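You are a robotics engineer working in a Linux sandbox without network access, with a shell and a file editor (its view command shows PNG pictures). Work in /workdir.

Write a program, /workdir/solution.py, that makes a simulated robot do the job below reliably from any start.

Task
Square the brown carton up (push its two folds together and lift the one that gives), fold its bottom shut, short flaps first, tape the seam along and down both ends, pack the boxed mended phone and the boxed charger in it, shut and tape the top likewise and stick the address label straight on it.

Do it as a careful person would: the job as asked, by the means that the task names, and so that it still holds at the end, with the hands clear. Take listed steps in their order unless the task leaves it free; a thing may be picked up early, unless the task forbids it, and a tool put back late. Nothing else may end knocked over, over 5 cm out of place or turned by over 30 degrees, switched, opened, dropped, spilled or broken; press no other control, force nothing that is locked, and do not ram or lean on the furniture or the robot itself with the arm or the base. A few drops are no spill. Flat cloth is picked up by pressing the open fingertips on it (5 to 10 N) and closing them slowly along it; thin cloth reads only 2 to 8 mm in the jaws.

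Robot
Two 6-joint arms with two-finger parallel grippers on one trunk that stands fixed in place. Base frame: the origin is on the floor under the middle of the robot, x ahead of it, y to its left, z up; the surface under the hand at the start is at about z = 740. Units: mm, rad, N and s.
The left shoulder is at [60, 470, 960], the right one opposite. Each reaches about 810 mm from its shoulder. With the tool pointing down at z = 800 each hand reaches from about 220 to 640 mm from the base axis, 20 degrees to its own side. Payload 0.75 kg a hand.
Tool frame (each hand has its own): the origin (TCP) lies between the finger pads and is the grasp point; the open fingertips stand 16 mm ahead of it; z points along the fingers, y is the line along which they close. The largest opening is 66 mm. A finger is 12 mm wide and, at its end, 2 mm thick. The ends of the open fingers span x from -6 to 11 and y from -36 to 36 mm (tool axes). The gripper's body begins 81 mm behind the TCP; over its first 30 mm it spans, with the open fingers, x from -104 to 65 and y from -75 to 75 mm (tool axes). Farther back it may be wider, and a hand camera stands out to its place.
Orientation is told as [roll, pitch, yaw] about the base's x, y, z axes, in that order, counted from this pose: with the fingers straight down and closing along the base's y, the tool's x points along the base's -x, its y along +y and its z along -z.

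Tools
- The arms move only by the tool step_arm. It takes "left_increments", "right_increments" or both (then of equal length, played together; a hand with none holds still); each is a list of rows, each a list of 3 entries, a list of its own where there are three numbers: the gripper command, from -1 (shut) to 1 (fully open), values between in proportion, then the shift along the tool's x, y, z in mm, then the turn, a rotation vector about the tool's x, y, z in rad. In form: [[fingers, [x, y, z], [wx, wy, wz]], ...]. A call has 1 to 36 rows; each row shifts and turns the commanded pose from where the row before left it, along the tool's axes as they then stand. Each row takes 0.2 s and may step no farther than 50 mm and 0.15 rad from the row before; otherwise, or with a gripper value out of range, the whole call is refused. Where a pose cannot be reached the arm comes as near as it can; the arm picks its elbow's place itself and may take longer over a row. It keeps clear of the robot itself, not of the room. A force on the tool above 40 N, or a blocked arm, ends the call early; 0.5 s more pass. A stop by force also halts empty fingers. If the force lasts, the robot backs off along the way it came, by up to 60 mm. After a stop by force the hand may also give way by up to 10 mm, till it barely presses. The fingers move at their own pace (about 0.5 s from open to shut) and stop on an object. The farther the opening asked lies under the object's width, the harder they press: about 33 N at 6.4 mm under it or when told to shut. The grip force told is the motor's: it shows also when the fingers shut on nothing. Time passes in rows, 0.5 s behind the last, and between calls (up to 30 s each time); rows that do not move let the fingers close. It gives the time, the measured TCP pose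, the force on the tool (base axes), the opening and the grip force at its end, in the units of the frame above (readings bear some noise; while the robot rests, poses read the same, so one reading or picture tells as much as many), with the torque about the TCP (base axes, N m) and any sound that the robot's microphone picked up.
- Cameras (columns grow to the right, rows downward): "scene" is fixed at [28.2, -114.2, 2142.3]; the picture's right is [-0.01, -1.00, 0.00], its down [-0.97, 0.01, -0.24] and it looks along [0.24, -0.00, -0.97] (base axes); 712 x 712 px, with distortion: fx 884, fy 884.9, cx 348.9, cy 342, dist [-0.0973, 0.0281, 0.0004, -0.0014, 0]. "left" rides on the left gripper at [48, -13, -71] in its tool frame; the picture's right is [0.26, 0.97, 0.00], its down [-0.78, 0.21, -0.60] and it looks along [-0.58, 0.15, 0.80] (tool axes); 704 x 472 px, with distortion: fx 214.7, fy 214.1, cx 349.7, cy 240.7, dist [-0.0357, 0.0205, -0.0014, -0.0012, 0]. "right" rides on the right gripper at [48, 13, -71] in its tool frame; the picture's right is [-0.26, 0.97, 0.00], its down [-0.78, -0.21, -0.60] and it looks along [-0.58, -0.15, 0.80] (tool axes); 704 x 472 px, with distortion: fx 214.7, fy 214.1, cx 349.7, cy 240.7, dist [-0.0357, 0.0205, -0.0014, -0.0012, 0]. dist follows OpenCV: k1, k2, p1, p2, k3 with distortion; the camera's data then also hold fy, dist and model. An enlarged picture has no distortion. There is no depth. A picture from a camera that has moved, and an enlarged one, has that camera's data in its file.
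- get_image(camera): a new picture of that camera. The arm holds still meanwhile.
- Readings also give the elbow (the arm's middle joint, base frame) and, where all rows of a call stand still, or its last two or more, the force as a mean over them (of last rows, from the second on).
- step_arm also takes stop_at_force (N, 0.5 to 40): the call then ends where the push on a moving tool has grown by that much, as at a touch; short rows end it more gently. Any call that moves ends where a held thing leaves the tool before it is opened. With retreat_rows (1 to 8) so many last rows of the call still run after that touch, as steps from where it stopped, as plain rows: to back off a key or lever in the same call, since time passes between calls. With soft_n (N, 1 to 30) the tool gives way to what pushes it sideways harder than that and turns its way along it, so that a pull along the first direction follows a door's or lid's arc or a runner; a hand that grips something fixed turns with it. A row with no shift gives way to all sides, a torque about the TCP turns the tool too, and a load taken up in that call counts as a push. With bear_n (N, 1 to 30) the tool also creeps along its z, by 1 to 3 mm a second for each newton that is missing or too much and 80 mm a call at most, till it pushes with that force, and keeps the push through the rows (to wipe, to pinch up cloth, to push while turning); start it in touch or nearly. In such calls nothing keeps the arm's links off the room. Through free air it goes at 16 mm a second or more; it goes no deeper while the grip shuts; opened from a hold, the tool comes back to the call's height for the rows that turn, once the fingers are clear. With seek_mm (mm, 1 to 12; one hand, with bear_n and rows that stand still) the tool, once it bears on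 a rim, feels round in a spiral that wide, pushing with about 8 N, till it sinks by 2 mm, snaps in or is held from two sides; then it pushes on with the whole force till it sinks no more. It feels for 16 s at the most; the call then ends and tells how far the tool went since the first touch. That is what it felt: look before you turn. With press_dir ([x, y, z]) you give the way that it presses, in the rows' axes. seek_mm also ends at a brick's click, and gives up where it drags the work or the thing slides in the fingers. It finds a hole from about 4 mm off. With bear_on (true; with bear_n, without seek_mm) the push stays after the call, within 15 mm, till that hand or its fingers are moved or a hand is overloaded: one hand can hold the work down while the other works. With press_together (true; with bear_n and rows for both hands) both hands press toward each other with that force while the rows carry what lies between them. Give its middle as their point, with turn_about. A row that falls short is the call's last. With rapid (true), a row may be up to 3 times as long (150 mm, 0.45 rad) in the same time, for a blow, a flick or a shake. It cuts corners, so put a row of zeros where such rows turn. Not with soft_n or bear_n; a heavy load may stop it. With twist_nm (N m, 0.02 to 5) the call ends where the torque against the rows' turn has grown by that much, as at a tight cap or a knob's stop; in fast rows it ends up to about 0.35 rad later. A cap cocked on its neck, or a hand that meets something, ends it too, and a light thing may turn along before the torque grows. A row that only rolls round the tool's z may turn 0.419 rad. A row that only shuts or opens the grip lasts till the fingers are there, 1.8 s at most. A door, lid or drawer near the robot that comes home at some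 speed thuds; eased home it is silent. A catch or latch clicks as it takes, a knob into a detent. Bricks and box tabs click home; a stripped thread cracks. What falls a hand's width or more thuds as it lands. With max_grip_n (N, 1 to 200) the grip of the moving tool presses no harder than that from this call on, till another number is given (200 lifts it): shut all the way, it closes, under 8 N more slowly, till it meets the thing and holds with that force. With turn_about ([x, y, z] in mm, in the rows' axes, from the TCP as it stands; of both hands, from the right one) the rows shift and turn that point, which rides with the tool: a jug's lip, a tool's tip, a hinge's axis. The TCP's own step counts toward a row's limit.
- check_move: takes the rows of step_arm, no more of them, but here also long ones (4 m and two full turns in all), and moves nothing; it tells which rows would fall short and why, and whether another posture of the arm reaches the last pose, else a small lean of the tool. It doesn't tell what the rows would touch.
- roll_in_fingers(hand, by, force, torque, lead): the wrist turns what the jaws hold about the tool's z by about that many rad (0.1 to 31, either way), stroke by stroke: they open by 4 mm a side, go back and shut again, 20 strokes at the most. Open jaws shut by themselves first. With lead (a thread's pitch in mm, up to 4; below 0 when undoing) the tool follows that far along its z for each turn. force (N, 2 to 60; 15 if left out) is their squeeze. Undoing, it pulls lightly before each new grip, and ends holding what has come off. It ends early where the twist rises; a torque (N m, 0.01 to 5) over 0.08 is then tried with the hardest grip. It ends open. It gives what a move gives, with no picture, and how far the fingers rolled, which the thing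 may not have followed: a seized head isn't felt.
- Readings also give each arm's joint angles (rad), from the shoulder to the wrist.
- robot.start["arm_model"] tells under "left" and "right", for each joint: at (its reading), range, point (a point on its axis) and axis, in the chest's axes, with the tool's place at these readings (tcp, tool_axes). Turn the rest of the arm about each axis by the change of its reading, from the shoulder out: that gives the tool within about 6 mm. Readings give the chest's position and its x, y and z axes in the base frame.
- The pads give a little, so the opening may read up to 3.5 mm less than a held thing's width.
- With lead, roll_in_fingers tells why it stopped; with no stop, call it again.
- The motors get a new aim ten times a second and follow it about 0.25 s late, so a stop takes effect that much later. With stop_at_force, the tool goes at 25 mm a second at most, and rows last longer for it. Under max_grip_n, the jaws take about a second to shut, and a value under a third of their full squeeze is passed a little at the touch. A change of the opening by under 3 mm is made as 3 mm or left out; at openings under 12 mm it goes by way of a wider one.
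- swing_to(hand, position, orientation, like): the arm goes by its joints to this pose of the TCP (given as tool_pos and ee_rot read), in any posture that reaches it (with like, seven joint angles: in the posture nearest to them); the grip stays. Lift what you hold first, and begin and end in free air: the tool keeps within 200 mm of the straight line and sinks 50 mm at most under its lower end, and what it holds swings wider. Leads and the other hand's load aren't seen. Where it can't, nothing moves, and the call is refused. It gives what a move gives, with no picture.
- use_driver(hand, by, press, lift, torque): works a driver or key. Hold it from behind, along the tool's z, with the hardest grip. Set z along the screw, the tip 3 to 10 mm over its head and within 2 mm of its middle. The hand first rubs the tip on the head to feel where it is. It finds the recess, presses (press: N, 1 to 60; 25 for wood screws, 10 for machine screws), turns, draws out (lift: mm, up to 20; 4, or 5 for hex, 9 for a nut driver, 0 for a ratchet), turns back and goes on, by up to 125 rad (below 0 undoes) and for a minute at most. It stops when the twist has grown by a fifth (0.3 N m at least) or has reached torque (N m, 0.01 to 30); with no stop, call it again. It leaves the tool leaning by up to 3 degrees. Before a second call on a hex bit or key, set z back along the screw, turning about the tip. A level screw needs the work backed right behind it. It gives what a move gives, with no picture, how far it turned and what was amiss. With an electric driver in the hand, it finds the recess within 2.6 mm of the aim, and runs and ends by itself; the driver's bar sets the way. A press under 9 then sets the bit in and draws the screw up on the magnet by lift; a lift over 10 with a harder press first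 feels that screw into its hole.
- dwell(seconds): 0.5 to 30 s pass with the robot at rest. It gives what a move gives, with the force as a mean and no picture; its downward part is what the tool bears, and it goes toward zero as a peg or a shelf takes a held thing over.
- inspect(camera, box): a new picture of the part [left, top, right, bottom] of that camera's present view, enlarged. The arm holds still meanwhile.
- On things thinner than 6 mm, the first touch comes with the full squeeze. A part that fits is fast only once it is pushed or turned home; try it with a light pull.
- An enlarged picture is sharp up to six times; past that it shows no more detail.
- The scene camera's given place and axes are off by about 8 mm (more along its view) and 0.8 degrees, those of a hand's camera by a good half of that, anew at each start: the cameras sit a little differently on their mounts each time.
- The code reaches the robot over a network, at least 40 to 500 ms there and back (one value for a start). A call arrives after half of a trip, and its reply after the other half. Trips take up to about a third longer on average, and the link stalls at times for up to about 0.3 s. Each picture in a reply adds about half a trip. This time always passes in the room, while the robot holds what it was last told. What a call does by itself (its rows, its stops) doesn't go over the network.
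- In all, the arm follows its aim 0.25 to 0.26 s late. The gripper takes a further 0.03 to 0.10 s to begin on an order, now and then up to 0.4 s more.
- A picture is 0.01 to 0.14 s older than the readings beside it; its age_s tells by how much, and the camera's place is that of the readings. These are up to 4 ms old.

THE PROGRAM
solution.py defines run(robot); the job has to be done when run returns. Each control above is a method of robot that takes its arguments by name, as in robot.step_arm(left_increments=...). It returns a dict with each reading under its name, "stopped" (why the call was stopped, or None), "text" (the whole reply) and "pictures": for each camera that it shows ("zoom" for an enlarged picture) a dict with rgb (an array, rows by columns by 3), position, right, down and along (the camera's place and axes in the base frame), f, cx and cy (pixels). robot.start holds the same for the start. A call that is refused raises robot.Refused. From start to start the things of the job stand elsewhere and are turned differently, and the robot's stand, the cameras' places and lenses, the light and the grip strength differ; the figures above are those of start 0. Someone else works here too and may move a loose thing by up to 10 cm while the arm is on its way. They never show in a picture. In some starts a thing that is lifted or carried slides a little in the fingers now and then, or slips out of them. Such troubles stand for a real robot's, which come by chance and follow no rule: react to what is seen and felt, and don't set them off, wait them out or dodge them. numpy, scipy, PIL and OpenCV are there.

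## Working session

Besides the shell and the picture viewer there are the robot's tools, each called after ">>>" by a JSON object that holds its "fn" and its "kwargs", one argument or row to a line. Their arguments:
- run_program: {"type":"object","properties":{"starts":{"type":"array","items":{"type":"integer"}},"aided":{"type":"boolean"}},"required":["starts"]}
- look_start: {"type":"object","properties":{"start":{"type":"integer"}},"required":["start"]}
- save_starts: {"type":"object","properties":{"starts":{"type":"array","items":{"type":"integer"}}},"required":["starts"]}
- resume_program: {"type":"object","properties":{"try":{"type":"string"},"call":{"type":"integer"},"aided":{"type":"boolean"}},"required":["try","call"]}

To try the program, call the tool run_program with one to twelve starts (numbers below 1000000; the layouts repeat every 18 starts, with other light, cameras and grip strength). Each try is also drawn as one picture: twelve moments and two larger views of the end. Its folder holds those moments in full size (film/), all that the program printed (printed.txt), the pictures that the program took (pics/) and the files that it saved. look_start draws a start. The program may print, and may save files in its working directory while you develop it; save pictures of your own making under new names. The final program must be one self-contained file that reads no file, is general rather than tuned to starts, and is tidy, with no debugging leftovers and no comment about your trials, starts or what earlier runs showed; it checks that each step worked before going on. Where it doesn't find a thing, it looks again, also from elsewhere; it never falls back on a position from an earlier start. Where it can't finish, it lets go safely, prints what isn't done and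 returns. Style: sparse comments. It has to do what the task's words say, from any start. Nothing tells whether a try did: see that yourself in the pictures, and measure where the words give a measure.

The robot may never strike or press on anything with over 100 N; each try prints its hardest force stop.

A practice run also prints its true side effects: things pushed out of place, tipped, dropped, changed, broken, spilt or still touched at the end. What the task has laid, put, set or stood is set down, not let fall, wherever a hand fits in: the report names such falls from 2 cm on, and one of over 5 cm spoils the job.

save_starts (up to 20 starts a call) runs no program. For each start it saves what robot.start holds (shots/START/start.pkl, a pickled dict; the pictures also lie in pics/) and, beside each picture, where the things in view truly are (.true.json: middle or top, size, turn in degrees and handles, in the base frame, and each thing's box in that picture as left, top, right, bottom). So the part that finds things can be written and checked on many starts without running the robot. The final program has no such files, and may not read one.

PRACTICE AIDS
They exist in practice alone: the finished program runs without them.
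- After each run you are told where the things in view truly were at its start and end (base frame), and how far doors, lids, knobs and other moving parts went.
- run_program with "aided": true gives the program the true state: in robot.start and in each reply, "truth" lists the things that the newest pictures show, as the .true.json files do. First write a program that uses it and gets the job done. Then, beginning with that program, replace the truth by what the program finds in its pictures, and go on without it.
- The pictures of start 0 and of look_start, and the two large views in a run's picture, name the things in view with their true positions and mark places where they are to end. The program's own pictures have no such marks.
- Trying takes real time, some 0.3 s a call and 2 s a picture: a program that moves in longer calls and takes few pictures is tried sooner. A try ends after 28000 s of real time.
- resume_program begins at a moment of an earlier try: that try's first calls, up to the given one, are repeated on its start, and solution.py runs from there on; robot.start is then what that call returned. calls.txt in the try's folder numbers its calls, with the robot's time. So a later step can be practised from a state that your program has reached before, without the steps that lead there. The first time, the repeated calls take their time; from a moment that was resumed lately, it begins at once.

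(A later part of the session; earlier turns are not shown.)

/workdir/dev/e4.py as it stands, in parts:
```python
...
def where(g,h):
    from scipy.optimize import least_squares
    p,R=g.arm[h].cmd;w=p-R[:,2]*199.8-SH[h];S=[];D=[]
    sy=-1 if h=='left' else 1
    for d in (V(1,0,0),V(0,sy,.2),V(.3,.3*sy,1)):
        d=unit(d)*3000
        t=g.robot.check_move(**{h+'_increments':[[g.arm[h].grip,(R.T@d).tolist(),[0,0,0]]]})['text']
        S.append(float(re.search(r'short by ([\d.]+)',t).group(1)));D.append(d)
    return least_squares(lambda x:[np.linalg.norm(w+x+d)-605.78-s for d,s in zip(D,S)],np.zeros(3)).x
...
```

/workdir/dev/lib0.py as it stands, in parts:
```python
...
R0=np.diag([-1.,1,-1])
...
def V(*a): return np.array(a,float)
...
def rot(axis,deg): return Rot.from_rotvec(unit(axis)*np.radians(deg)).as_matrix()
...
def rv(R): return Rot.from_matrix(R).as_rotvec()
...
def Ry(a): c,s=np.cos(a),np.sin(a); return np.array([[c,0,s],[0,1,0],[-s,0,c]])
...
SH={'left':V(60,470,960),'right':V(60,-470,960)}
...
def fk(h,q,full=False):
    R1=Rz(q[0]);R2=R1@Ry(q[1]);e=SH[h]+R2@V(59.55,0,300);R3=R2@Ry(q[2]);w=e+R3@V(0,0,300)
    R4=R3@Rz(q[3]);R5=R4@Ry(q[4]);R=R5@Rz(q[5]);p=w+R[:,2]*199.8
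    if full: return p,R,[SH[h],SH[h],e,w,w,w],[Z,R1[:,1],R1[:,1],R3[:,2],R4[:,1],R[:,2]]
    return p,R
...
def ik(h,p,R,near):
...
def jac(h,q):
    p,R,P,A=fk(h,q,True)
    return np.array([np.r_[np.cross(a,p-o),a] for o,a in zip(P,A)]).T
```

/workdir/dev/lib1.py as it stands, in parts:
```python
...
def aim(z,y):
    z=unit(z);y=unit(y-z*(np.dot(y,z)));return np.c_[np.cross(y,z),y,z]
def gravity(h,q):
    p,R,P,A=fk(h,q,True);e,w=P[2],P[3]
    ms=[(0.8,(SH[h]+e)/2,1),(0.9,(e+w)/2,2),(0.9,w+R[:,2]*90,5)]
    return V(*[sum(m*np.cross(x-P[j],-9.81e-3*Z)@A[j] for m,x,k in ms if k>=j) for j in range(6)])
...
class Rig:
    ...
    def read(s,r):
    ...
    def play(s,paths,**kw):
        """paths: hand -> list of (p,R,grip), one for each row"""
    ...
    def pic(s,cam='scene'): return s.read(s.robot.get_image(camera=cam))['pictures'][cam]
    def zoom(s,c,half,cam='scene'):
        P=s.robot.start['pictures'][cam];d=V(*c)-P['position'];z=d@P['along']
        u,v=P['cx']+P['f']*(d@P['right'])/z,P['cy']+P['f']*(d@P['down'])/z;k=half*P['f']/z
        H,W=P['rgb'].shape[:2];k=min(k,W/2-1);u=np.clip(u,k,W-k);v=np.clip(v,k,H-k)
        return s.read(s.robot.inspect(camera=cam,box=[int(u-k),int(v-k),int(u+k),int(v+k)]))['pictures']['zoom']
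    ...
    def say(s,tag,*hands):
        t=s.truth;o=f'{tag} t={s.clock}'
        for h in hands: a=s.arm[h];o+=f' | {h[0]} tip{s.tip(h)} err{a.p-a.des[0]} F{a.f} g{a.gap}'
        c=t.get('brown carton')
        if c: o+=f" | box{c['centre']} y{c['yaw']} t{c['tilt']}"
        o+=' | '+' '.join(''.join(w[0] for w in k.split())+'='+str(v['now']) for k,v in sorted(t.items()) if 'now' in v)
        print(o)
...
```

>>> {"fn": "run_program", "kwargs": {
  "starts": [8,10],
  "aided": true
}}

```text
start 8: the program crashed; ended at 4 s after 3 calls; force stops 0; side effects: none; picture: runs/006_start8/film.png
truly, at the start (base frame, mm): brown carton middle [353.0, -244.0, 742.0], turned -78.0 degrees; boxed mended phone middle [374.0, 82.0, 765.0], turned -164.0 degrees; brown carton inside top [310.0, -253.0, 818.0], turned -78.0 degrees; boxed charger middle [289.0, -34.0, 755.0], turned -26.0 degrees; address label middle [536.0, 42.0, 815.0], turned -95.0 degrees; brown carton back wall middle [384.0, -390.0, 751.0], turned to 178.0 degrees (shut 90.0, open 0.0); brown carton back top flap middle [471.0, -372.0, 751.0], turned to 0.0 degrees (shut 90.0, open 0.0); brown carton back bottom flap middle [297.0, -409.0, 751.0], turned to 0.0 degrees (shut 90.0, open 0.0); red tape gun middle [394.0, -571.0, 769.0], turned 10.0 degrees; brown carton front top flap middle [440.0, -225.0, 742.0], turned to 0.0 degrees (shut 90.0, open 0.0); brown carton left wall middle [346.0, -209.0, 748.0], turned to 2.0 degrees (shut 90.0, open 0.0); brown carton left top flap middle [429.0, -192.0, 748.0], turned to 0.0 degrees (shut 90.0, open 0.0); brown carton front bottom flap middle [266.0, -262.0, 742.0], turned to 0.0 degrees (shut 90.0, open 0.0); brown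 carton left bottom flap middle [263.0, -227.0, 748.0], turned to 0.0 degrees (shut 90.0, open 0.0); label feeder middle [562.0, 40.0, 777.0], turned -95.0 degrees; leaflet middle [746.0, -313.0, 873.0], turned -98.0 degrees
truly, at the end (base frame, mm): brown carton middle [353.0, -244.0, 742.0], turned -78.0 degrees; boxed mended phone middle [374.0, 82.0, 765.0], turned -164.0 degrees; brown carton inside top [310.0, -253.0, 818.0], turned -78.0 degrees; boxed charger middle [289.0, -34.0, 755.0], turned -26.0 degrees; address label middle [536.0, 42.0, 815.0], turned -95.0 degrees; brown carton left wall middle [346.0, -209.0, 748.0], turned to 2.0 degrees (shut 90.0, open 0.0); brown carton left bottom flap middle [263.0, -227.0, 748.0], turned to 0.0 degrees (shut 90.0, open 0.0); brown carton left top flap middle [429.0, -192.0, 748.0], turned to 0.0 degrees (shut 90.0, open 0.0); brown carton front bottom flap middle [266.0, -262.0, 742.0], turned to 0.0 degrees (shut 90.0, open 0.0); brown carton front top flap middle [440.0, -225.0, 742.0], turned to 0.0 degrees (shut 90.0, open 0.0); red dust blower middle [450.0, 505.0, 800.0], turned -90.0 degrees; label feeder middle [562.0, 40.0, 777.0], turned -95.0 degrees; grey caddy middle [391.0, 340.0, 764.0], turned -90.0 degrees; brown carton back wall middle [384.0, -390.0, 751.0], turned to 178.0 degrees (shut 90.0, open 0.0); brown carton back bottom flap middle [297.0, -409.0, 751.0], turned to 0.0 degrees (shut 90.0, open 0.0); brown carton back top flap middle [471.0, -372.0, 751.0], turned to 0.0 degrees (shut 90.0, open 0.0)
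truly, parts that move: brown carton back wall turns from 90 (shut) to 0 (open) degrees: 178 at the start, 178 to 178 on the way, 178 at the end; brown carton back top flap turns from 90 (shut) to 0 (open) degrees: 0 at the start, 0 to 0 on the way, 0 at the end; brown carton back bottom flap turns from 90 (shut) to 0 (open) degrees: 0 at the start, 0 to 0 on the way, 0 at the end; brown carton front top flap turns from 90 (shut) to 0 (open) degrees: 0 at the start, 0 to 0 on the way, 0 at the end; brown carton left wall turns from 90 (shut) to 0 (open) degrees: 2 at the start, 2 to 2 on the way, 2 at the end; brown carton left top flap turns from 90 (shut) to 0 (open) degrees: 0 at the start, 0 to 0 on the way, 0 at the end; brown carton front bottom flap turns from 90 (shut) to 0 (open) degrees: 0 at the start, 0 to 0 on the way, 0 at the end; brown carton left bottom flap turns from 90 (shut) to 0 (open) degrees: 0 at the start, 0 to 0 on the way, 0 at the end
Traceback (most recent call last):
  File "solution.py", line 166, in run
    g.swing(h,c+Z*150,R);print('sync',where(g,h))
                                      ~~~~~^^^^^
  File "solution.py", line 155, in where
    t=g.robot.check_move(**{h+'_increments':[[g.arm[h].grip,(R.T@d).tolist(),[0,0,0]]]})['text']
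      ~~~~~~~~~~~~~~~~~~^^^^^^^^^^^^^^^^^^^^^^^^^^^^^^^^^^^^^^^^^^^^^^^^^^^^^^^^^^^^^^^^
Refused: -2696.382138897501 is not a number from -1500 to 1500

start 10: the program crashed; ended at 3 s after 3 calls; force stops 0; side effects: none; picture: runs/006_start10/film.png
truly, at the start (base frame, mm): brown carton middle [277.0, -137.0, 742.0], turned -93.0 degrees; boxed mended phone middle [286.0, 149.0, 765.0], turned 159.0 degrees; brown carton inside top [232.0, -135.0, 818.0], turned -93.0 degrees; boxed charger middle [272.0, 44.0, 755.0], turned -8.0 degrees; address label middle [485.0, 119.0, 815.0], turned -108.0 degrees; label feeder middle [510.0, 111.0, 777.0], turned -108.0 degrees; brown carton left top flap middle [364.0, -106.0, 748.0], turned to 0.0 degrees (shut 90.0, open 0.0); brown carton left wall middle [279.0, -102.0, 748.0], turned to 2.0 degrees (shut 90.0, open 0.0); brown carton front top flap middle [366.0, -141.0, 742.0], turned to 0.0 degrees (shut 90.0, open 0.0); brown carton left bottom flap middle [194.0, -98.0, 748.0], turned to 0.0 degrees (shut 90.0, open 0.0); brown carton back top flap middle [359.0, -291.0, 751.0], turned to 0.0 degrees (shut 90.0, open 0.0); brown carton back wall middle [270.0, -287.0, 751.0], turned to 178.0 degrees (shut 90.0, open 0.0); brown carton front bottom flap middle [188.0, -133.0, 742.0], turned to 0.0 degrees (shut 90.0, open 0.0); brown carton back bottom flap middle [181.0, -283.0, 751.0], turned to 0.0 degrees (shut 90.0, open 0.0); leaflet middle [619.0, -195.0, 873.0], turned -89.0 degrees; grey caddy middle [341.0, 390.0, 764.0], turned -90.0 degrees
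truly, at the end (base frame, mm): brown carton middle [277.0, -137.0, 742.0], turned -93.0 degrees; boxed mended phone middle [286.0, 149.0, 765.0], turned 159.0 degrees; brown carton inside top [232.0, -135.0, 818.0], turned -93.0 degrees; boxed charger middle [272.0, 44.0, 755.0], turned -8.0 degrees; address label middle [485.0, 119.0, 815.0], turned -108.0 degrees; brown carton left wall middle [279.0, -102.0, 748.0], turned to 2.0 degrees (shut 90.0, open 0.0); brown carton left bottom flap middle [194.0, -98.0, 748.0], turned to 0.0 degrees (shut 90.0, open 0.0); brown carton left top flap middle [364.0, -106.0, 748.0], turned to 0.0 degrees (shut 90.0, open 0.0); brown carton front bottom flap middle [188.0, -133.0, 742.0], turned to 0.0 degrees (shut 90.0, open 0.0); brown carton front top flap middle [366.0, -141.0, 742.0], turned to 0.0 degrees (shut 90.0, open 0.0); label feeder middle [510.0, 111.0, 777.0], turned -108.0 degrees; red dust blower middle [400.0, 555.0, 800.0], turned -90.0 degrees; grey caddy middle [341.0, 390.0, 764.0], turned -90.0 degrees; blue spray bottle middle [480.0, 550.0, 799.0], turned -90.0 degrees; brown carton back wall middle [270.0, -287.0, 751.0], turned to 178.0 degrees (shut 90.0, open 0.0); brown carton back bottom flap middle [181.0, -283.0, 751.0], turned to 0.0 degrees (shut 90.0, open 0.0)
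truly, parts that move: brown carton left top flap turns from 90 (shut) to 0 (open) degrees: 0 at the start, 0 to 0 on the way, 0 at the end; brown carton left wall turns from 90 (shut) to 0 (open) degrees: 2 at the start, 2 to 2 on the way, 2 at the end; brown carton front top flap turns from 90 (shut) to 0 (open) degrees: 0 at the start, 0 to 0 on the way, 0 at the end; brown carton left bottom flap turns from 90 (shut) to 0 (open) degrees: 0 at the start, 0 to 0 on the way, 0 at the end; brown carton back top flap turns from 90 (shut) to 0 (open) degrees: 0 at the start, 0 to 0 on the way, 0 at the end; brown carton back wall turns from 90 (shut) to 0 (open) degrees: 178 at the start, 178 to 178 on the way, 178 at the end; brown carton front bottom flap turns from 90 (shut) to 0 (open) degrees: 0 at the start, 0 to 0 on the way, 0 at the end; brown carton back bottom flap turns from 90 (shut) to 0 (open) degrees: 0 at the start, 0 to 0 on the way, 0 at the end
Traceback (most recent call last):
  File "solution.py", line 166, in run
    g.swing(h,c+Z*150,R);print('sync',where(g,h))
                                      ~~~~~^^^^^
  File "solution.py", line 155, in where
    t=g.robot.check_move(**{h+'_increments':[[g.arm[h].grip,(R.T@d).tolist(),[0,0,0]]]})['text']
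      ~~~~~~~~~~~~~~~~~~^^^^^^^^^^^^^^^^^^^^^^^^^^^^^^^^^^^^^^^^^^^^^^^^^^^^^^^^^^^^^^^^
Refused: -2970.804206224711 is not a number from -1500 to 1500
```

```bash
cd /workdir; sed -i 's/unit(d)\*3000/unit(d)*900/' dev/e4.py; cat dev/lib0.py dev/lib1.py dev/e4.py > solution.py
```

```text
(no output)
```

>>> {"fn": "run_program", "kwargs": {
  "starts": [8,10],
  "aided": true
}}

```text
start 8: the program ran to its end; ended at 367 s after 136 calls; force stops 0; side effects: ship charger was dropped, not set down; boxed charger was let fall 23 cm into its place; picture: runs/007_start8/film.png
truly, at the start (base frame, mm): brown carton middle [353.0, -244.0, 742.0], turned -78.0 degrees; boxed mended phone middle [374.0, 82.0, 765.0], turned -164.0 degrees; brown carton inside top [310.0, -253.0, 818.0], turned -78.0 degrees; boxed charger middle [289.0, -34.0, 755.0], turned -26.0 degrees; address label middle [536.0, 42.0, 815.0], turned -95.0 degrees; brown carton back wall middle [384.0, -390.0, 751.0], turned to 178.0 degrees (shut 90.0, open 0.0); brown carton back top flap middle [471.0, -372.0, 751.0], turned to 0.0 degrees (shut 90.0, open 0.0); brown carton back bottom flap middle [297.0, -409.0, 751.0], turned to 0.0 degrees (shut 90.0, open 0.0); red tape gun middle [394.0, -571.0, 769.0], turned 10.0 degrees; brown carton front top flap middle [440.0, -225.0, 742.0], turned to 0.0 degrees (shut 90.0, open 0.0); brown carton left wall middle [346.0, -209.0, 748.0], turned to 2.0 degrees (shut 90.0, open 0.0); brown carton left top flap middle [429.0, -192.0, 748.0], turned to 0.0 degrees (shut 90.0, open 0.0); brown carton front bottom flap middle [266.0, -262.0, 742.0], turned to 0.0 degrees (shut 90.0, open 0.0); brown carton left bottom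 flap middle [263.0, -227.0, 748.0], turned to 0.0 degrees (shut 90.0, open 0.0); label feeder middle [562.0, 40.0, 777.0], turned -95.0 degrees; leaflet middle [746.0, -313.0, 873.0], turned -98.0 degrees
truly, at the end (base frame, mm): brown carton middle [353.0, -244.0, 742.0], turned -78.0 degrees; boxed mended phone middle [374.0, 83.0, 765.0], turned -165.0 degrees; brown carton inside top [310.0, -253.0, 818.0], turned -78.0 degrees; boxed charger middle [314.0, -17.0, 765.0], turned 15.0 degrees; address label middle [536.0, 42.0, 815.0], turned -95.0 degrees; brown carton back bottom flap middle [297.0, -409.0, 751.0], turned to 0.0 degrees (shut 90.0, open 0.0); brown carton back wall middle [384.0, -390.0, 751.0], turned to 178.0 degrees (shut 90.0, open 0.0); red tape gun middle [394.0, -571.0, 769.0], turned 10.0 degrees; brown carton left wall middle [346.0, -209.0, 748.0], turned to 2.0 degrees (shut 90.0, open 0.0); brown carton left bottom flap middle [263.0, -227.0, 748.0], turned to 0.0 degrees (shut 90.0, open 0.0); brown carton left top flap middle [429.0, -192.0, 748.0], turned to 0.0 degrees (shut 90.0, open 0.0); brown carton back top flap middle [471.0, -372.0, 751.0], turned to 0.0 degrees (shut 90.0, open 0.0); label feeder middle [562.0, 40.0, 777.0], turned -95.0 degrees; brown carton front bottom flap middle [266.0, -262.0, 742.0], turned to 0.0 degrees (shut 90.0, open 0.0); brown carton front top flap middle [440.0, -225.0, 742.0], turned to 0.0 degrees (shut 90.0, open 0.0); grey caddy middle [391.0, 340.0, 764.0], turned -90.0 degrees
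truly, parts that move: brown carton back wall turns from 90 (shut) to 0 (open) degrees: 178 at the start, 178 to 178 on the way, 178 at the end; brown carton back top flap turns from 90 (shut) to 0 (open) degrees: 0 at the start, 0 to 0 on the way, 0 at the end; brown carton back bottom flap turns from 90 (shut) to 0 (open) degrees: 0 at the start, 0 to 0 on the way, 0 at the end; brown carton front top flap turns from 90 (shut) to 0 (open) degrees: 0 at the start, 0 to 0 on the way, 0 at the end; brown carton left wall turns from 90 (shut) to 0 (open) degrees: 2 at the start, 2 to 2 on the way, 2 at the end; brown carton left top flap turns from 90 (shut) to 0 (open) degrees: 0 at the start, 0 to 0 on the way, 0 at the end; brown carton front bottom flap turns from 90 (shut) to 0 (open) degrees: 0 at the start, 0 to 0 on the way, 0 at the end; brown carton left bottom flap turns from 90 (shut) to 0 (open) degrees: 0 at the start, 0 to 0 on the way, 0 at the end
sync [124.8 -16.8  59.9]
above t=5.8 | r tip[289.4 -32.8 799.2] err[0.4 1.1 0.2] F[0.5 1.6 1.6] g0.0 | box[353.0, -244.0, 742.0] y-78.0 t0 | bbf=0.0 btf=0.0 bw=178.0 fbf=0.0 ftf=0.0 lbf=0.0 ltf=0.0 lw=2.0
sync [111.6 -18.   89.5]
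stopped in row 9 (right hand): the force on the tool changed by as much as was asked; the commanded pose now lies on the row's line, as far along as the tool got
touch t=8.6 | r tip[289.2 -32.9 773.5] err[0. 0. 0.] F[-0.9 -0.6  0.4] g0.0 | box[353.0, -244.0, 742.0] y-78.0 t0 | bbf=0.0 btf=0.0 bw=178.0 fbf=0.0 ftf=0.0 lbf=0.0 ltf=0.0 lw=2.0
c0 [289.7 -33.2 816.3] p0 [289.4 -32.9 815.2] p [289.2 -33.  789.5] cmd est [289.6 -33.3 789.5] sync [114.2 -15.9  95.5]
grip t=14.6 | r tip[288.5 -34.5 750.7] err[-0.5 -0.5 -0.3] F[-0.4  1.4  6.4] g48.5 | box[353.0, -244.0, 742.0] y-78.0 t0 | bbf=0.0 btf=0.0 bw=178.0 fbf=0.0 ftf=0.0 lbf=0.0 ltf=0.0 lw=2.0
{'name': 'boxed charger', 'centre': [289.0, -36.0, 755.0], 'size': [85.0, 50.0, 30.0], 'yaw': -26.0, 'tilt': 0, 'foot_top_z': [740.0, 770.0]}
STOP stopped in row 15 (right hand): the held thing left the tool; the commanded pose is now the measured one
sync [129.7  18.4  62.4]
above t=183.8 | l tip[269.4  27.7 799.4] err[0.4 0.7 0.4] F[ 0.6 -2.5  1.9] g0.0 | box[353.0, -244.0, 742.0] y-78.0 t0 | bbf=0.0 btf=0.0 bw=178.0 fbf=0.0 ftf=0.0 lbf=0.0 ltf=0.0 lw=2.0
sync [116.2  19.8  88.4]
stopped in row 9 (left hand): the force on the tool changed by as much as was asked; the commanded pose now lies on the row's line, as far along as the tool got
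touch t=186.6 | l tip[269.1  27.4 771.2] err[0. 0. 0.] F[-0.5  1.7  0.2] g0.0 | box[353.0, -244.0, 742.0] y-78.0 t0 | bbf=0.0 btf=0.0 bw=178.0 fbf=0.0 ftf=0.0 lbf=0.0 ltf=0.0 lw=2.0
c0 [269.2  26.  816.2] p0 [269.4  27.7 815.4] p [269.1  27.4 787.2] cmd est [269.2  26.1 787.2] sync [118.4  15.9  94.4]
grip t=192.4 | l tip[267.   27.8 749.8] err[-2.   0.8 -1.2] F[ 1.2 -1.7  9.2] g48.5 | box[353.0, -244.0, 742.0] y-78.0 t0 | bbf=0.0 btf=0.0 bw=178.0 fbf=0.0 ftf=0.0 lbf=0.0 ltf=0.0 lw=2.0
{'name': 'boxed charger', 'centre': [266.0, 27.0, 755.0], 'size': [85.0, 50.0, 30.0], 'yaw': 68.0, 'tilt': 0, 'foot_top_z': [740.0, 770.0]}
STOP stopped in row 6 (left hand): the held thing left the tool; the commanded pose is now the measured one

start 10: the program ran to its end; ended at 358 s after 136 calls; force stops 0; side effects: none; picture: runs/007_start10/film.png
truly, at the start (base frame, mm): brown carton middle [277.0, -137.0, 742.0], turned -93.0 degrees; boxed mended phone middle [286.0, 149.0, 765.0], turned 159.0 degrees; brown carton inside top [232.0, -135.0, 818.0], turned -93.0 degrees; boxed charger middle [272.0, 44.0, 755.0], turned -8.0 degrees; address label middle [485.0, 119.0, 815.0], turned -108.0 degrees; label feeder middle [510.0, 111.0, 777.0], turned -108.0 degrees; brown carton left top flap middle [364.0, -106.0, 748.0], turned to 0.0 degrees (shut 90.0, open 0.0); brown carton left wall middle [279.0, -102.0, 748.0], turned to 2.0 degrees (shut 90.0, open 0.0); brown carton front top flap middle [366.0, -141.0, 742.0], turned to 0.0 degrees (shut 90.0, open 0.0); brown carton left bottom flap middle [194.0, -98.0, 748.0], turned to 0.0 degrees (shut 90.0, open 0.0); brown carton back top flap middle [359.0, -291.0, 751.0], turned to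 0.0 degrees (shut 90.0, open 0.0); brown carton back wall middle [270.0, -287.0, 751.0], turned to 178.0 degrees (shut 90.0, open 0.0); brown carton front bottom flap middle [188.0, -133.0, 742.0], turned to 0.0 degrees (shut 90.0, open 0.0); brown carton back bottom flap middle [181.0, -283.0, 751.0], turned to 0.0 degrees (shut 90.0, open 0.0); leaflet middle [619.0, -195.0, 873.0], turned -89.0 degrees; grey caddy middle [341.0, 390.0, 764.0], turned -90.0 degrees
truly, at the end (base frame, mm): brown carton middle [277.0, -137.0, 742.0], turned -93.0 degrees; boxed mended phone middle [286.0, 149.0, 765.0], turned 159.0 degrees; brown carton inside top [232.0, -135.0, 818.0], turned -93.0 degrees; boxed charger middle [267.0, 41.0, 755.0], turned -7.0 degrees; address label middle [485.0, 119.0, 815.0], turned -108.0 degrees; brown carton left wall middle [279.0, -102.0, 748.0], turned to 2.0 degrees (shut 90.0, open 0.0); brown carton left bottom flap middle [194.0, -98.0, 748.0], turned to 0.0 degrees (shut 90.0, open 0.0); brown carton left top flap middle [364.0, -106.0, 748.0], turned to 0.0 degrees (shut 90.0, open 0.0); brown carton front bottom flap middle [188.0, -133.0, 742.0], turned to 0.0 degrees (shut 90.0, open 0.0); red tape gun middle [344.0, -521.0, 769.0], turned 10.0 degrees; brown carton front top flap middle [366.0, -141.0, 742.0], turned to 0.0 degrees (shut 90.0, open 0.0); label feeder middle [510.0, 111.0, 777.0], turned -108.0 degrees; brown carton back wall middle [270.0, -287.0, 751.0], turned to 178.0 degrees (shut 90.0, open 0.0); brown carton back top flap middle [359.0, -291.0, 751.0], turned to 0.0 degrees (shut 90.0, open 0.0); brown carton back bottom flap middle [181.0, -283.0, 751.0], turned to 0.0 degrees (shut 90.0, open 0.0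); orange press pad middle [265.0, -704.0, 767.0], turned -90.0 degrees
truly, parts that move: brown carton left top flap turns from 90 (shut) to 0 (open) degrees: 0 at the start, 0 to 0 on the way, 0 at the end; brown carton left wall turns from 90 (shut) to 0 (open) degrees: 2 at the start, 2 to 2 on the way, 2 at the end; brown carton front top flap turns from 90 (shut) to 0 (open) degrees: 0 at the start, 0 to 0 on the way, 0 at the end; brown carton left bottom flap turns from 90 (shut) to 0 (open) degrees: 0 at the start, 0 to 0 on the way, 0 at the end; brown carton back top flap turns from 90 (shut) to 0 (open) degrees: 0 at the start, 0 to 0 on the way, 0 at the end; brown carton back wall turns from 90 (shut) to 0 (open) degrees: 178 at the start, 178 to 178 on the way, 178 at the end; brown carton front bottom flap turns from 90 (shut) to 0 (open) degrees: 0 at the start, 0 to 0 on the way, 0 at the end; brown carton back bottom flap turns from 90 (shut) to 0 (open) degrees: 0 at the start, 0 to 0 on the way, 0 at the end
sync [219.4 -53.9  99.9]
above t=4.6 | r tip[273.6  44.  799.2] err[1.6 0.  0.2] F[1.9 1.7 1.5] g0.0 | box[277.0, -137.0, 742.0] y-93.0 t0 | bbf=0.0 bw=178.0 fbf=0.0 ftf=0.0 lbf=0.0 ltf=0.0 lw=2.0
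sync [195.2 -51.1 142.4]
stopped in row 10 (right hand): the force on the tool changed by as much as was asked; the commanded pose now lies on the row's line, as far along as the tool got
touch t=7.3 | r tip[273.5  44.6 769.9] err[0. 0. 0.] F[-0.1 -0.5  2.3] g0.0 | box[277.0, -137.0, 742.0] y-93.0 t0 | bbf=0.0 bw=178.0 fbf=0.0 ftf=0.0 lbf=0.0 ltf=0.0 lw=2.0
c0 [272.9  45.5 817.7] p0 [273.6  44.  815.2] p [273.5  44.5 785.9] cmd est [272.9  45.6 785.9] sync [195.9 -47.6 160.2]
grip t=12.7 | r tip[272.8  43.1 749.7] err[ 0.8 -0.9 -1.3] F[-0.3 -1.2  5.3] g48.3 | box[277.0, -137.0, 742.0] y-93.0 t0 | bbf=0.0 bw=178.0 fbf=0.0 ftf=0.0 lbf=0.0 ltf=0.0 lw=2.0
{'name': 'boxed charger', 'centre': [272.0, 47.0, 755.0], 'size': [85.0, 50.0, 30.0], 'yaw': -8.0, 'tilt': 0, 'foot_top_z': [740.0, 770.0]}
sync [113.9  12.   51.4]
above t=174.6 | l tip[271.5  48.1 800.1] err[0.5 1.1 1.1] F[ 0.  -1.2  1.8] g0.0 | box[277.0, -137.0, 742.0] y-93.0 t0 | bbf=0.0 btf=0.0 bw=178.0 fbf=0.0 ftf=0.0 lbf=0.0 ltf=0.0 lw=2.0
sync [100.1  13.5  76.8]
stopped in row 10 (left hand): the force on the tool changed by as much as was asked; the commanded pose now lies on the row's line, as far along as the tool got
touch t=177.5 | l tip[271.6  47.6 766.5] err[0. 0. 0.] F[-1.2  1.2  1.5] g0.0 | box[277.0, -137.0, 742.0] y-93.0 t0 | bbf=0.0 btf=0.0 bw=178.0 fbf=0.0 ftf=0.0 lbf=0.0 ltf=0.0 lw=2.0
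c0 [271.2  46.2 815.9] p0 [271.5  48.1 816.1] p [271.6  47.6 782.5] cmd est [271.1  46.3 782.5] sync [102.6  10.   83.3]
grip t=183.0 | l tip[271.1  48.  748.8] err[ 0.1  1.  -2.2] F[0.6 0.1 5.8] g48.6 | box[277.0, -137.0, 742.0] y-93.0 t0 | bbf=0.0 btf=0.0 bw=178.0 fbf=0.0 ftf=0.0 lbf=0.0 ltf=0.0 lw=2.0
{'name': 'boxed charger', 'centre': [270.0, 42.0, 755.0], 'size': [85.0, 50.0, 30.0], 'yaw': -6.0, 'tilt': 0, 'foot_top_z': [740.0, 770.0]}
```

```bash
cd /workdir; cat > dev/fit4.py <<'EOF'
exec(open('dev/lib0.py').read());exec(open('dev/lib1.py').read())
from scipy.optimize import least_squares
import sys
np.set_printoptions(precision=3)
for run in ('007_start10','007_start8'):
  log=pickle.load(open(f'runs/{run}/log.pkl','rb'))
  for h in ('right','left'):
    L=[l for l in log if l['h']==h and l['t'] and l['t']['centre'][2]>850]
    print(run,h,len(L),'ff err',np.std([l['p']-l['des'][0] for l in L],0),np.mean([l['p']-l['des'][0] for l in L],0))
    if len(L)<15: continue
    loc=np.array([l['R'].T@(V(*l['t']['centre'])-l['p']) for l in L]);print(' local mean',loc.mean(0),'std',loc.std(0))
    wd=np.array([V(*l['t']['centre'])-l['p']-l['R']@V(0,0,12) for l in L]);print(' world mean',wd.mean(0),'std',wd.std(0))
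    G=[gravity(h,l['q']) for l in L]
    def res(x,mode):
        o=[]
        for l,g in zip(L,G):
            q=l['q']+x[6:12]*.01
            if mode>0: q=q+x[12:18]*g*.01
            if mode>1: q=q+x[18:24]*.01*np.tanh(g/.1)
            if mode>2: q=q+x[24:30]*.01*(l['side']*2-1)
            p,R=fk(h,q);o+=list(p+R@x[:3]-l['t']['centre'])
            Ro=R@Rot.from_rotvec(x[3:6]*.01).as_matrix()@R0
            o.append(np.degrees(np.arccos(Ro[2,2]))-l['t']['tilt'])
            ax=Ro[:,0];o.append(((np.degrees(np.arctan2(ax[1],ax[0]))-l['t']['yaw']+90)%180-90)*np.hypot(ax[0],ax[1]))
        return np.r_[o,x[3:]*.1]
    for mode in range(4):
        r=least_squares(res,np.zeros(30),args=(mode,),loss='soft_l1',f_scale=1.5)
        print(' mode',mode,np.median(np.abs(r.fun[:len(L)*5].reshape(-1,5)),0),'\n   ',r.x[:6],r.x[6:12],'\n   ',r.x[12:18],r.x[18:24],r.x[24:])
EOF
python3 dev/fit4.py
```

```text
007_start10 right 45 ff err [0.91  0.779 1.017] [-0.162 -0.245 -0.934]
 local mean [-0.974 -0.498 11.67 ] std [5.013 4.22  3.971]
 world mean [-0.961  3.078  0.533] std [3.409 3.837 4.794]
 mode 0 [0.796 0.558 0.37  0.256 0.247] 
    [ 0.129 -0.25  11.477 -0.485  4.333  1.293] [ 1.835  0.203 -0.262 -4.439 -0.585  1.292] 
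    [0. 0. 0. 0. 0. 0.] [0. 0. 0. 0. 0. 0.] [0. 0. 0. 0. 0. 0.]
 mode 1 [0.774 0.548 0.301 0.272 0.238] 
    [ 0.172 -0.25  11.371 -0.477  4.416  1.295] [ 1.837  0.194  0.014 -4.441 -0.641  1.295] 
    [-0.     0.003 -0.058 -0.272 -0.057  0.   ] [0. 0. 0. 0. 0. 0.] [0. 0. 0. 0. 0. 0.]
 mode 2 [0.64  0.547 0.284 0.257 0.235] 
    [ 0.183 -0.267 11.428 -0.463  4.396  1.289] [ 1.83   0.087  0.053 -4.44  -0.63   1.289] 
    [ 0.     0.004 -0.083 -0.642  0.292 -0.   ] [ 0.     0.086  0.055  0.211 -0.098  0.   ] [0. 0. 0. 0. 0. 0.]
 mode 3 [0.7   0.624 0.403 0.251 0.24 ] 
    [ 0.109 -0.2   11.416 -0.485  4.38   1.289] [ 1.816  0.113 -0.21  -4.485 -0.609  1.287] 
    [-0.    -0.006  0.05  -0.688  0.092 -0.   ] [-0.     0.113 -0.21   0.131 -0.073 -0.   ] [-0.056  0.048  0.051 -0.158 -0.041  0.029]
007_start10 left 45 ff err [1.022 1.022 0.669] [-0.161 -0.298 -0.618]
 local mean [-4.478 -1.54   9.124] std [5.049 4.047 2.367]
 world mean [-0.247 -1.802  2.372] std [4.752 5.044 4.605]
 mode 0 [0.527 0.942 1.017 0.232 0.222] 
    [-3.742  0.239 11.142 -4.44  -1.219  1.365] [ 0.732 -1.741  2.299 -4.418 -3.658  1.369] 
    [0. 0. 0. 0. 0. 0.] [0. 0. 0. 0. 0. 0.] [0. 0. 0. 0. 0. 0.]
 mode 1 [0.613 1.018 0.696 0.228 0.226] 
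    [-3.846  0.347 11.725 -4.493 -1.188  1.363] [ 0.739 -2.579  3.652 -4.439 -3.748  1.363] 
    [-0.     0.087 -0.302  0.438 -0.173  0.   ] [0. 0. 0. 0. 0. 0.] [0. 0. 0. 0. 0. 0.]
 mode 2 [0.678 0.995 0.691 0.216 0.255] 
    [-3.853  0.348 11.687 -4.496 -1.228  1.376] [ 0.763 -1.263  1.928 -4.547 -3.735  1.377] 
    [ 0.     0.085 -0.365 -0.645 -0.959 -0.   ] [-0.    -1.266  1.926  0.599  0.307  0.   ] [0. 0. 0. 0. 0. 0.]
 mode 3 [0.562 0.765 0.65  0.318 0.219] 
    [-3.851  0.297 11.34  -4.428 -1.189  1.396] [ 0.798 -1.048  1.857 -4.455 -3.724  1.396] 
    [ 0.     0.03  -0.336  0.032 -0.848  0.   ] [-0.    -1.044  1.859  0.115  0.238 -0.   ] [ 0.193  0.095 -0.087  0.146  0.141  0.075]
007_start8 right 37 ff err [1.037 0.904 1.175] [ 0.166  0.192 -0.854]
 local mean [ 2.24  -0.304 28.062] std [2.306 1.557 5.191]
 world mean [  3.496   3.59  -12.743] std [5.387 6.713 6.018]
 mode 0 [0.634 0.641 1.248 0.783 0.452] 
    [ 1.767  0.044 27.772  0.075 14.789  0.005] [ 0.615  0.477 -0.049 -1.857 -0.069 -0.001] 
    [0. 0. 0. 0. 0. 0.] [0. 0. 0. 0. 0. 0.] [0. 0. 0. 0. 0. 0.]
 mode 1 [0.769 0.668 0.911 0.981 0.554] 
    [ 2.048  0.16  27.168 -0.028 15.257  0.021] [ 0.631  0.646 -1.168 -1.86  -0.475  0.018] 
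    [-0.    -0.03   0.372 -1.569 -0.92   0.   ] [0. 0. 0. 0. 0. 0.] [0. 0. 0. 0. 0. 0.]
 mode 2 [0.704 0.643 0.833 0.914 0.501] 
    [ 2.087  0.155 27.141 -0.04  15.238  0.031] [ 0.655  0.355 -0.553 -1.92  -0.429  0.029] 
    [ 0.    -0.031  0.337 -2.001 -1.798 -0.   ] [ 0.     0.358 -0.555  0.231  0.336  0.   ] [0. 0. 0. 0. 0. 0.]
 mode 3 [0.674 0.542 0.904 0.84  0.57 ] 
    [ 2.244  0.127 27.123  0.039 15.25   0.047] [ 0.654  0.337 -0.489 -1.792 -0.408  0.046] 
    [-0.    -0.021  0.289 -1.852 -1.756 -0.   ] [-0.     0.337 -0.491  0.462  0.353  0.   ] [-0.026  0.005  0.032  0.383  0.021 -0.189]
007_start8 left 44 ff err [1.069 1.176 1.246] [-0.261  0.406 -1.15 ]
 local mean [ 6.42   0.132 13.513] std [6.889 5.894 7.85 ]
 world mean [-0.392  4.17  -2.294] std [6.705 8.572 6.788]
 mode 0 [1.067 0.918 1.487 0.55  0.637] 
    [ 5.656  0.084 10.617  2.575 -3.923  1.241] [ 2.375  0.337 -0.355 -5.847  1.501  1.24 ] 
    [0. 0. 0. 0. 0. 0.] [0. 0. 0. 0. 0. 0.] [0. 0. 0. 0. 0. 0.]
 mode 1 [1.    0.887 1.378 0.492 0.557] 
    [ 5.679  0.145 10.534  2.513 -3.714  1.242] [ 2.389  0.211 -2.055 -5.866  1.23   1.245] 
    [-0.    -0.004  0.493 -0.446 -1.119  0.   ] [0. 0. 0. 0. 0. 0.] [0. 0. 0. 0. 0. 0.]
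 mode 2 [0.89  0.826 1.376 0.492 0.558] 
    [ 5.706  0.164 10.396  2.5   -3.691  1.249] [ 2.396  0.167 -1.085 -5.863  1.209  1.251] 
    [ 0.    -0.014  0.517 -0.012 -2.339 -0.   ] [ 0.     0.166 -1.083 -0.264  0.356  0.   ] [0. 0. 0. 0. 0. 0.]
 mode 3 [0.913 0.838 1.353 0.497 0.594] 
    [ 5.712  0.165 10.112  2.528 -3.665  1.297] [ 2.433  0.394 -1.161 -5.954  1.356  1.296] 
    [ 0.    -0.066  0.534 -0.008 -2.796  0.   ] [ 0.     0.397 -1.158 -0.524  0.405  0.   ] [ 0.08   0.182  0.131 -0.15   0.052 -0.151]
```

```bash
cd /workdir; cat > dev/design.py <<'EOF'
exec(open('dev/lib0.py').read());exec(open('dev/lib1.py').read())
np.set_printoptions(precision=2)
rng=np.random.default_rng(0)
CP={'left':V(48,-13,-71),'right':V(48,13,-71)}
CR={'left':np.array([[.26,.97,0],[-.78,.21,-.6],[-.58,.15,.8]]).T,'right':np.array([[-.26,.97,0],[-.78,-.21,-.6],[-.58,-.15,.8]]).T}
Lm=np.r_[V(550,130,815)+rng.uniform(-1,1,(5,3))*V(50,35,0),V(320,150,790)+rng.uniform(-1,1,(3,3))*V(30,40,0),V(400,130,770)+rng.uniform(-1,1,(2,3))*V(30,30,0),
  V(420,-500,790)+rng.uniform(-1,1,(3,3))*V(100,40,10),V(400,-180,750)+rng.uniform(-1,1,(3,3))*V(120,180,0),np.array([V(700+t*.5,-220+s,860+t) for s in(-150,0,150) for t in (-80,0,80)])]
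nL=len(Lm);NP=30+3*nL
def proj(h,q,x):
    o=0 if h=='left' else 12
    p,R=fk(h,q+x[o:o+6]);c=p+R@(CP[h]+x[o+6:o+9]);Rc=R@CR[h]@Rot.from_rotvec(x[o+9:o+12]).as_matrix()
    d=(Lm+x[30:].reshape(-1,3)-c)@Rc;return d[:,:2]/d[:,2:]*215,d
def scene(x):
    Rc=np.array([[0,-1,0],[-.98,0,-.2],[.2,0,-.98]]).T@Rot.from_rotvec(x[27:30]).as_matrix()
    d=(Lm+x[30:].reshape(-1,3)-V(150,-50,2000)-x[24:27])@Rc;return d[:,:2]/d[:,2:]*800
def num(f):
    f0=f(np.zeros(NP));return np.array([(f(np.eye(NP)[i]*1e-4)-f0).ravel()/1e-4 for i in range(NP)]).T
prior=np.r_[np.tile(np.r_[[.04]*6,[3]*3,[.006]*3],2),[8]*3,[.012]*3,[100]*(3*nL)]
Js=num(scene)/.4;H0=np.diag(1/prior**2)+Js.T@Js
W=[]
for h in SH:
    sy=1 if h=='left' else -1;o=0 if h=='left' else 12
    for i in range(12):
        p=V(rng.uniform(280,480),rng.uniform(-200,100) if h=='left' else rng.uniform(-350,0),rng.uniform(760,1000))
        R=rot(X,-sy*rng.uniform(20,70))@rot(Y,-rng.uniform(0,60))@R0;q=ik(h,p,R,V(0,.3,1.4,0,1,0))
        Jw=np.zeros((3,NP));Jw[:,o:o+6]=jac(h,q)[:3];W.append(Jw)
W=np.vstack(W)
cand={h:[] for h in SH}
for h in SH:
    sy=1 if h=='left' else -1
    while len(cand[h])<250:
        p=V(rng.uniform(230,450),sy*rng.uniform(110,430),rng.uniform(900,1120))
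        T=[V(450,140,780),V(450,140,780),V(700,-220,860),V(420,-400,770)][rng.integers(4)]
        R=aim(T-p,rot(Z,rng.uniform(-100,100))@Y)@Ry(rng.uniform(-.1,.4))
        q=ik(h,p,R,V(0,.3,1.4,0,1,0));w=p-R[:,2]*200
        if np.linalg.norm(fk(h,q)[0]-p)>1 or q[2]<.5 or q[2]>2.4 or q[4]<.35 or q[4]>2 or abs(q[3])>1.7 or abs(q[5])>2.4 or q[1]<-1 or w[2]<1000 or sy*w[1]<150: continue
        body=[p+R@V(a,b,-90) for a,b in((-110,0),(65,75),(65,-75))]
        if any(b[2]<900 or (b[0]>520 and b[2]<1060) or sy*b[1]<40 for b in body): continue
        uv,d=proj(h,q,np.zeros(NP))
        vis=(d[:,2]>50)&(np.linalg.norm(d,axis=1)<620)&(abs(uv[:,0])<290)&(uv[:,1]>-220)&((uv[:,1]<-70)|(abs(uv[:,0]+10*sy)<60))&(uv[:,1]<150)
        if vis.sum()<4: continue
        Jc=num(lambda x:proj(h,q,x)[0][vis])
        S=np.eye(len(Jc))*.5**2+(Jc[:,:24]*np.tile(np.r_[[.001]*6,[0]*6],2)**2)@Jc[:,:24].T
        cand[h].append((q,Jc.T@np.linalg.solve(S,Jc),vis.sum()))
def score(H): return np.sqrt(np.trace(W@np.linalg.solve(H,W.T))/len(W))
sel={h:[] for h in SH};H=H0.copy()
for it in range(3):
  for k in range(8):
    for h in SH:
        if it: H-=sel[h].pop(0)[1]
        b=min([c for c in cand[h] if not any(c is s for s in sel[h])],key=lambda c:score(H+c[1]));sel[h].append(b);H+=b[1]
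    if it==0: print(k,score(H))
print(score(H))
for h in SH:
    rest=[s[0] for s in sel[h]];q=V(0,.2,1.5,0,1.4,0);print(h)
    while rest:
        i=min(range(len(rest)),key=lambda i:np.abs((rest[i]-q)*V(2,2,2,1,1,1)).max());q=rest.pop(i);print('  ',np.round(q,2).tolist(),',#',fk(h,q)[0].round(),fk(h,q)[1][:,2])
EOF
OMP_NUM_THREADS=1 python3 dev/design.py
```

```text
0 8.709767923800193
1 3.4342247567125606
2 1.8430884655174458
3 1.2371490796593072
4 1.0019554652478
5 0.8619582086035021
6 0.7741241668073333
7 0.7085241877147023
0.6666023343956575
left
   [0.05, 0.24, 1.79, -0.88, 1.35, -0.54] ,# [449. 341. 975.] [-0.04 -0.75 -0.66]
   [-0.53, 0.14, 2.01, -1.44, 0.83, -1.12] ,# [379. 116. 996.] [ 0.08 -0.89 -0.45]
   [-0.61, -0.03, 1.85, -0.93, 0.36, 0.96] ,# [ 445.  129. 1102.] [ 0.54 -0.72 -0.43]
   [-0.23, 0.25, 1.87, -1.16, 1.13, 1.99] ,# [434. 214. 970.] [-0.02 -0.84 -0.54]
   [0.4, -0.04, 2.39, -0.9, 1.2, 1.75] ,# [329. 427. 918.] [ 0.15 -0.73 -0.67]
   [-0.6, 0.52, 0.73, -0.05, 1.94, 0.54] ,# [ 448.  195. 1083.] [-0.07 -0.   -1.  ]
   [-1.3, -0.07, 2.11, 0.88, 1.01, -2.26] ,# [282. 166. 986.] [ 0.69 -0.05 -0.72]
   [-1.38, -0.25, 2.2, 1.13, 0.75, -1.13] ,# [ 254.  126. 1044.] [ 0.72 -0.44 -0.55]
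right
   [0.42, 0.47, 1.03, 0.87, 1.6, 0.73] ,# [ 446. -129. 1095.] [-0.29  0.7  -0.65]
   [0.73, 0.36, 1.11, -0.44, 1.96, 2.03] ,# [ 411. -260. 1075.] [ 0.04 -0.49 -0.87]
   [0.6, 0.07, 2.16, 1.46, 0.52, 0.83] ,# [ 372. -136.  955.] [ 0.25  0.78 -0.58]
   [-0.37, -0.72, 2.38, 1.05, 1.07, 0.39] ,# [ 332. -412. 1102.] [ 0.68  0.55 -0.48]
   [-0.54, 0.08, 2.33, 1.12, 1.63, 0.23] ,# [ 334. -425.  982.] [ 0.15  0.96 -0.25]
   [0.02, 0.27, 1.85, 0.93, 1.29, -1.7] ,# [ 439. -309.  952.] [-0.07  0.77 -0.63]
   [1.59, -0.3, 2.25, -1.17, 1.43, 1.36] ,# [ 237. -222. 1071.] [ 0.91  0.01 -0.41]
   [1.32, -0.03, 2.39, -1.59, 0.45, 1.5] ,# [ 241. -115.  921.] [ 0.58  0.51 -0.64]
```

```bash
cd /workdir; cat >> dev/lib1.py <<'EOF'
PARK={'left':V(.55,-.8,2.0,0,1.5,0),'right':V(-.55,-.8,2.0,0,1.5,0)}
VIEWS={'left':[[-.6,.52,.73,-.05,1.94,.54],[-.23,.25,1.87,-1.16,1.13,1.99],[.4,-.04,2.39,-.9,1.2,1.75],[.05,.24,1.79,-.88,1.35,-.54],
  [-.53,.14,2.01,-1.44,.83,-1.12],[-.61,-.03,1.85,-.93,.36,.96],[-1.38,-.25,2.2,1.13,.75,-1.13],[-1.3,-.07,2.11,.88,1.01,-2.26]],
 'right':[[1.59,-.3,2.25,-1.17,1.43,1.36],[1.32,-.03,2.39,-1.59,.45,1.5],[.73,.36,1.11,-.44,1.96,2.03],[.42,.47,1.03,.87,1.6,.73],
  [.02,.27,1.85,.93,1.29,-1.7],[-.54,.08,2.33,1.12,1.63,.23],[.6,.07,2.16,1.46,.52,.83],[-.37,-.72,2.38,1.05,1.07,.39]]}
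def joint_path(h,qa,qb,n): return [fk(h,qa+(qb-qa)*(i+1)/n) for i in range(n)]
def joints(g,goal,grip=None):
    n=2
    while True:
        P={h:[g.arm[h].des]+joint_path(h,g.arm[h].qd,V(*q),n) for h,q in goal.items()}
        if all(np.linalg.norm(a[0]-b[0])<38 and np.linalg.norm(rv(a[1].T@b[1]))<.12 for p in P.values() for a,b in zip(p[1:],p[2:])) and all(np.abs(V(*q)-g.arm[h].qd).max()/n<.14 for h,q in goal.items()): break
        n+=1
    return g.play({h:[(p,R,g.arm[h].grip if grip is None else grip) for p,R in P[h][1:]] for h in P})
EOF
cat > dev/e5.py <<'EOF'
def run(robot):
    g=Rig(robot);log=[];T=dict(g.truth)
    joints(g,PARK);g.say('park','left','right')
    sc=[g.pic()];T.update(g.truth)
    sc+=[g.zoom(V(480,80,780),330),g.zoom(V(520,-340,780),330)];T.update(g.truth)
    for i in range(8):
        joints(g,{h:VIEWS[h][i] for h in SH})
        for h in SH:
            P=g.pic(h);a=g.arm[h];log.append(dict(h=h,P=P,q=a.q.copy(),p=a.p.copy(),R=a.R.copy()))
        print(i,[(g.arm[h].q-VIEWS[h][i]).round(3).tolist() for h in SH]) if i==7 else 0
    joints(g,PARK)
    pickle.dump((sc,log,T),open('log.pkl','wb'))
EOF
cat dev/lib0.py dev/lib1.py dev/e5.py > solution.py; python3 - <<'EOF'
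exec(open('/workdir/dev/lib0.py').read());exec(open('/workdir/dev/lib1.py').read())
S={h:[PARK[h]]+[V(*q) for q in VIEWS[h]]+[PARK[h]] for h in SH}
for i in range(9):
    P={h:joint_path(h,S[h][i],S[h][i+1],20) for h in SH}
    B={h:np.array([[p+R@V(*b) for b in((0,0,16),(-104,0,-90),(65,75,-90),(65,-75,-90),(0,0,-200))] for p,R in P[h]]) for h in SH}
    print(i,[(B[h][...,2].min().round(),B[h][...,0].max().round(),B[h][B[h][...,2]<1030][:,0].max(initial=0).round()) for h in SH],min(np.linalg.norm(a[:,None]-b[None],axis=2).min() for a,b in zip(B['left'],B['right'])).round())
print(fk('left',PARK['left']))
EOF
```

```text
0 [(np.float64(1070.0), np.float64(524.0), np.float64(0.0)), (np.float64(1021.0), np.float64(363.0), np.float64(137.0))] 404.0
1 [(np.float64(965.0), np.float64(526.0), np.float64(526.0)), (np.float64(907.0), np.float64(270.0), np.float64(270.0))] 337.0
2 [(np.float64(907.0), np.float64(509.0), np.float64(509.0)), (np.float64(918.0), np.float64(472.0), np.float64(435.0))] 355.0
3 [(np.float64(909.0), np.float64(519.0), np.float64(519.0)), (np.float64(1026.0), np.float64(565.0), np.float64(412.0))] 462.0
4 [(np.float64(943.0), np.float64(513.0), np.float64(513.0)), (np.float64(940.0), np.float64(586.0), np.float64(498.0))] 401.0
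5 [(np.float64(949.0), np.float64(487.0), np.float64(466.0)), (np.float64(913.0), np.float64(503.0), np.float64(501.0))] 411.0
6 [(np.float64(1002.0), np.float64(437.0), np.float64(341.0)), (np.float64(909.0), np.float64(431.0), np.float64(413.0))] 278.0
7 [(np.float64(972.0), np.float64(291.0), np.float64(291.0)), (np.float64(944.0), np.float64(408.0), np.float64(408.0))] 293.0
8 [(np.float64(981.0), np.float64(388.0), np.float64(369.0)), (np.float64(1090.0), np.float64(340.0), np.float64(0.0))] 516.0
(array([ 223.1,  570. , 1139.8]), array([[-0.8, -0.5,  0.4],
       [-0.5,  0.9,  0.2],
       [-0.4,  0. , -0.9]]))
```

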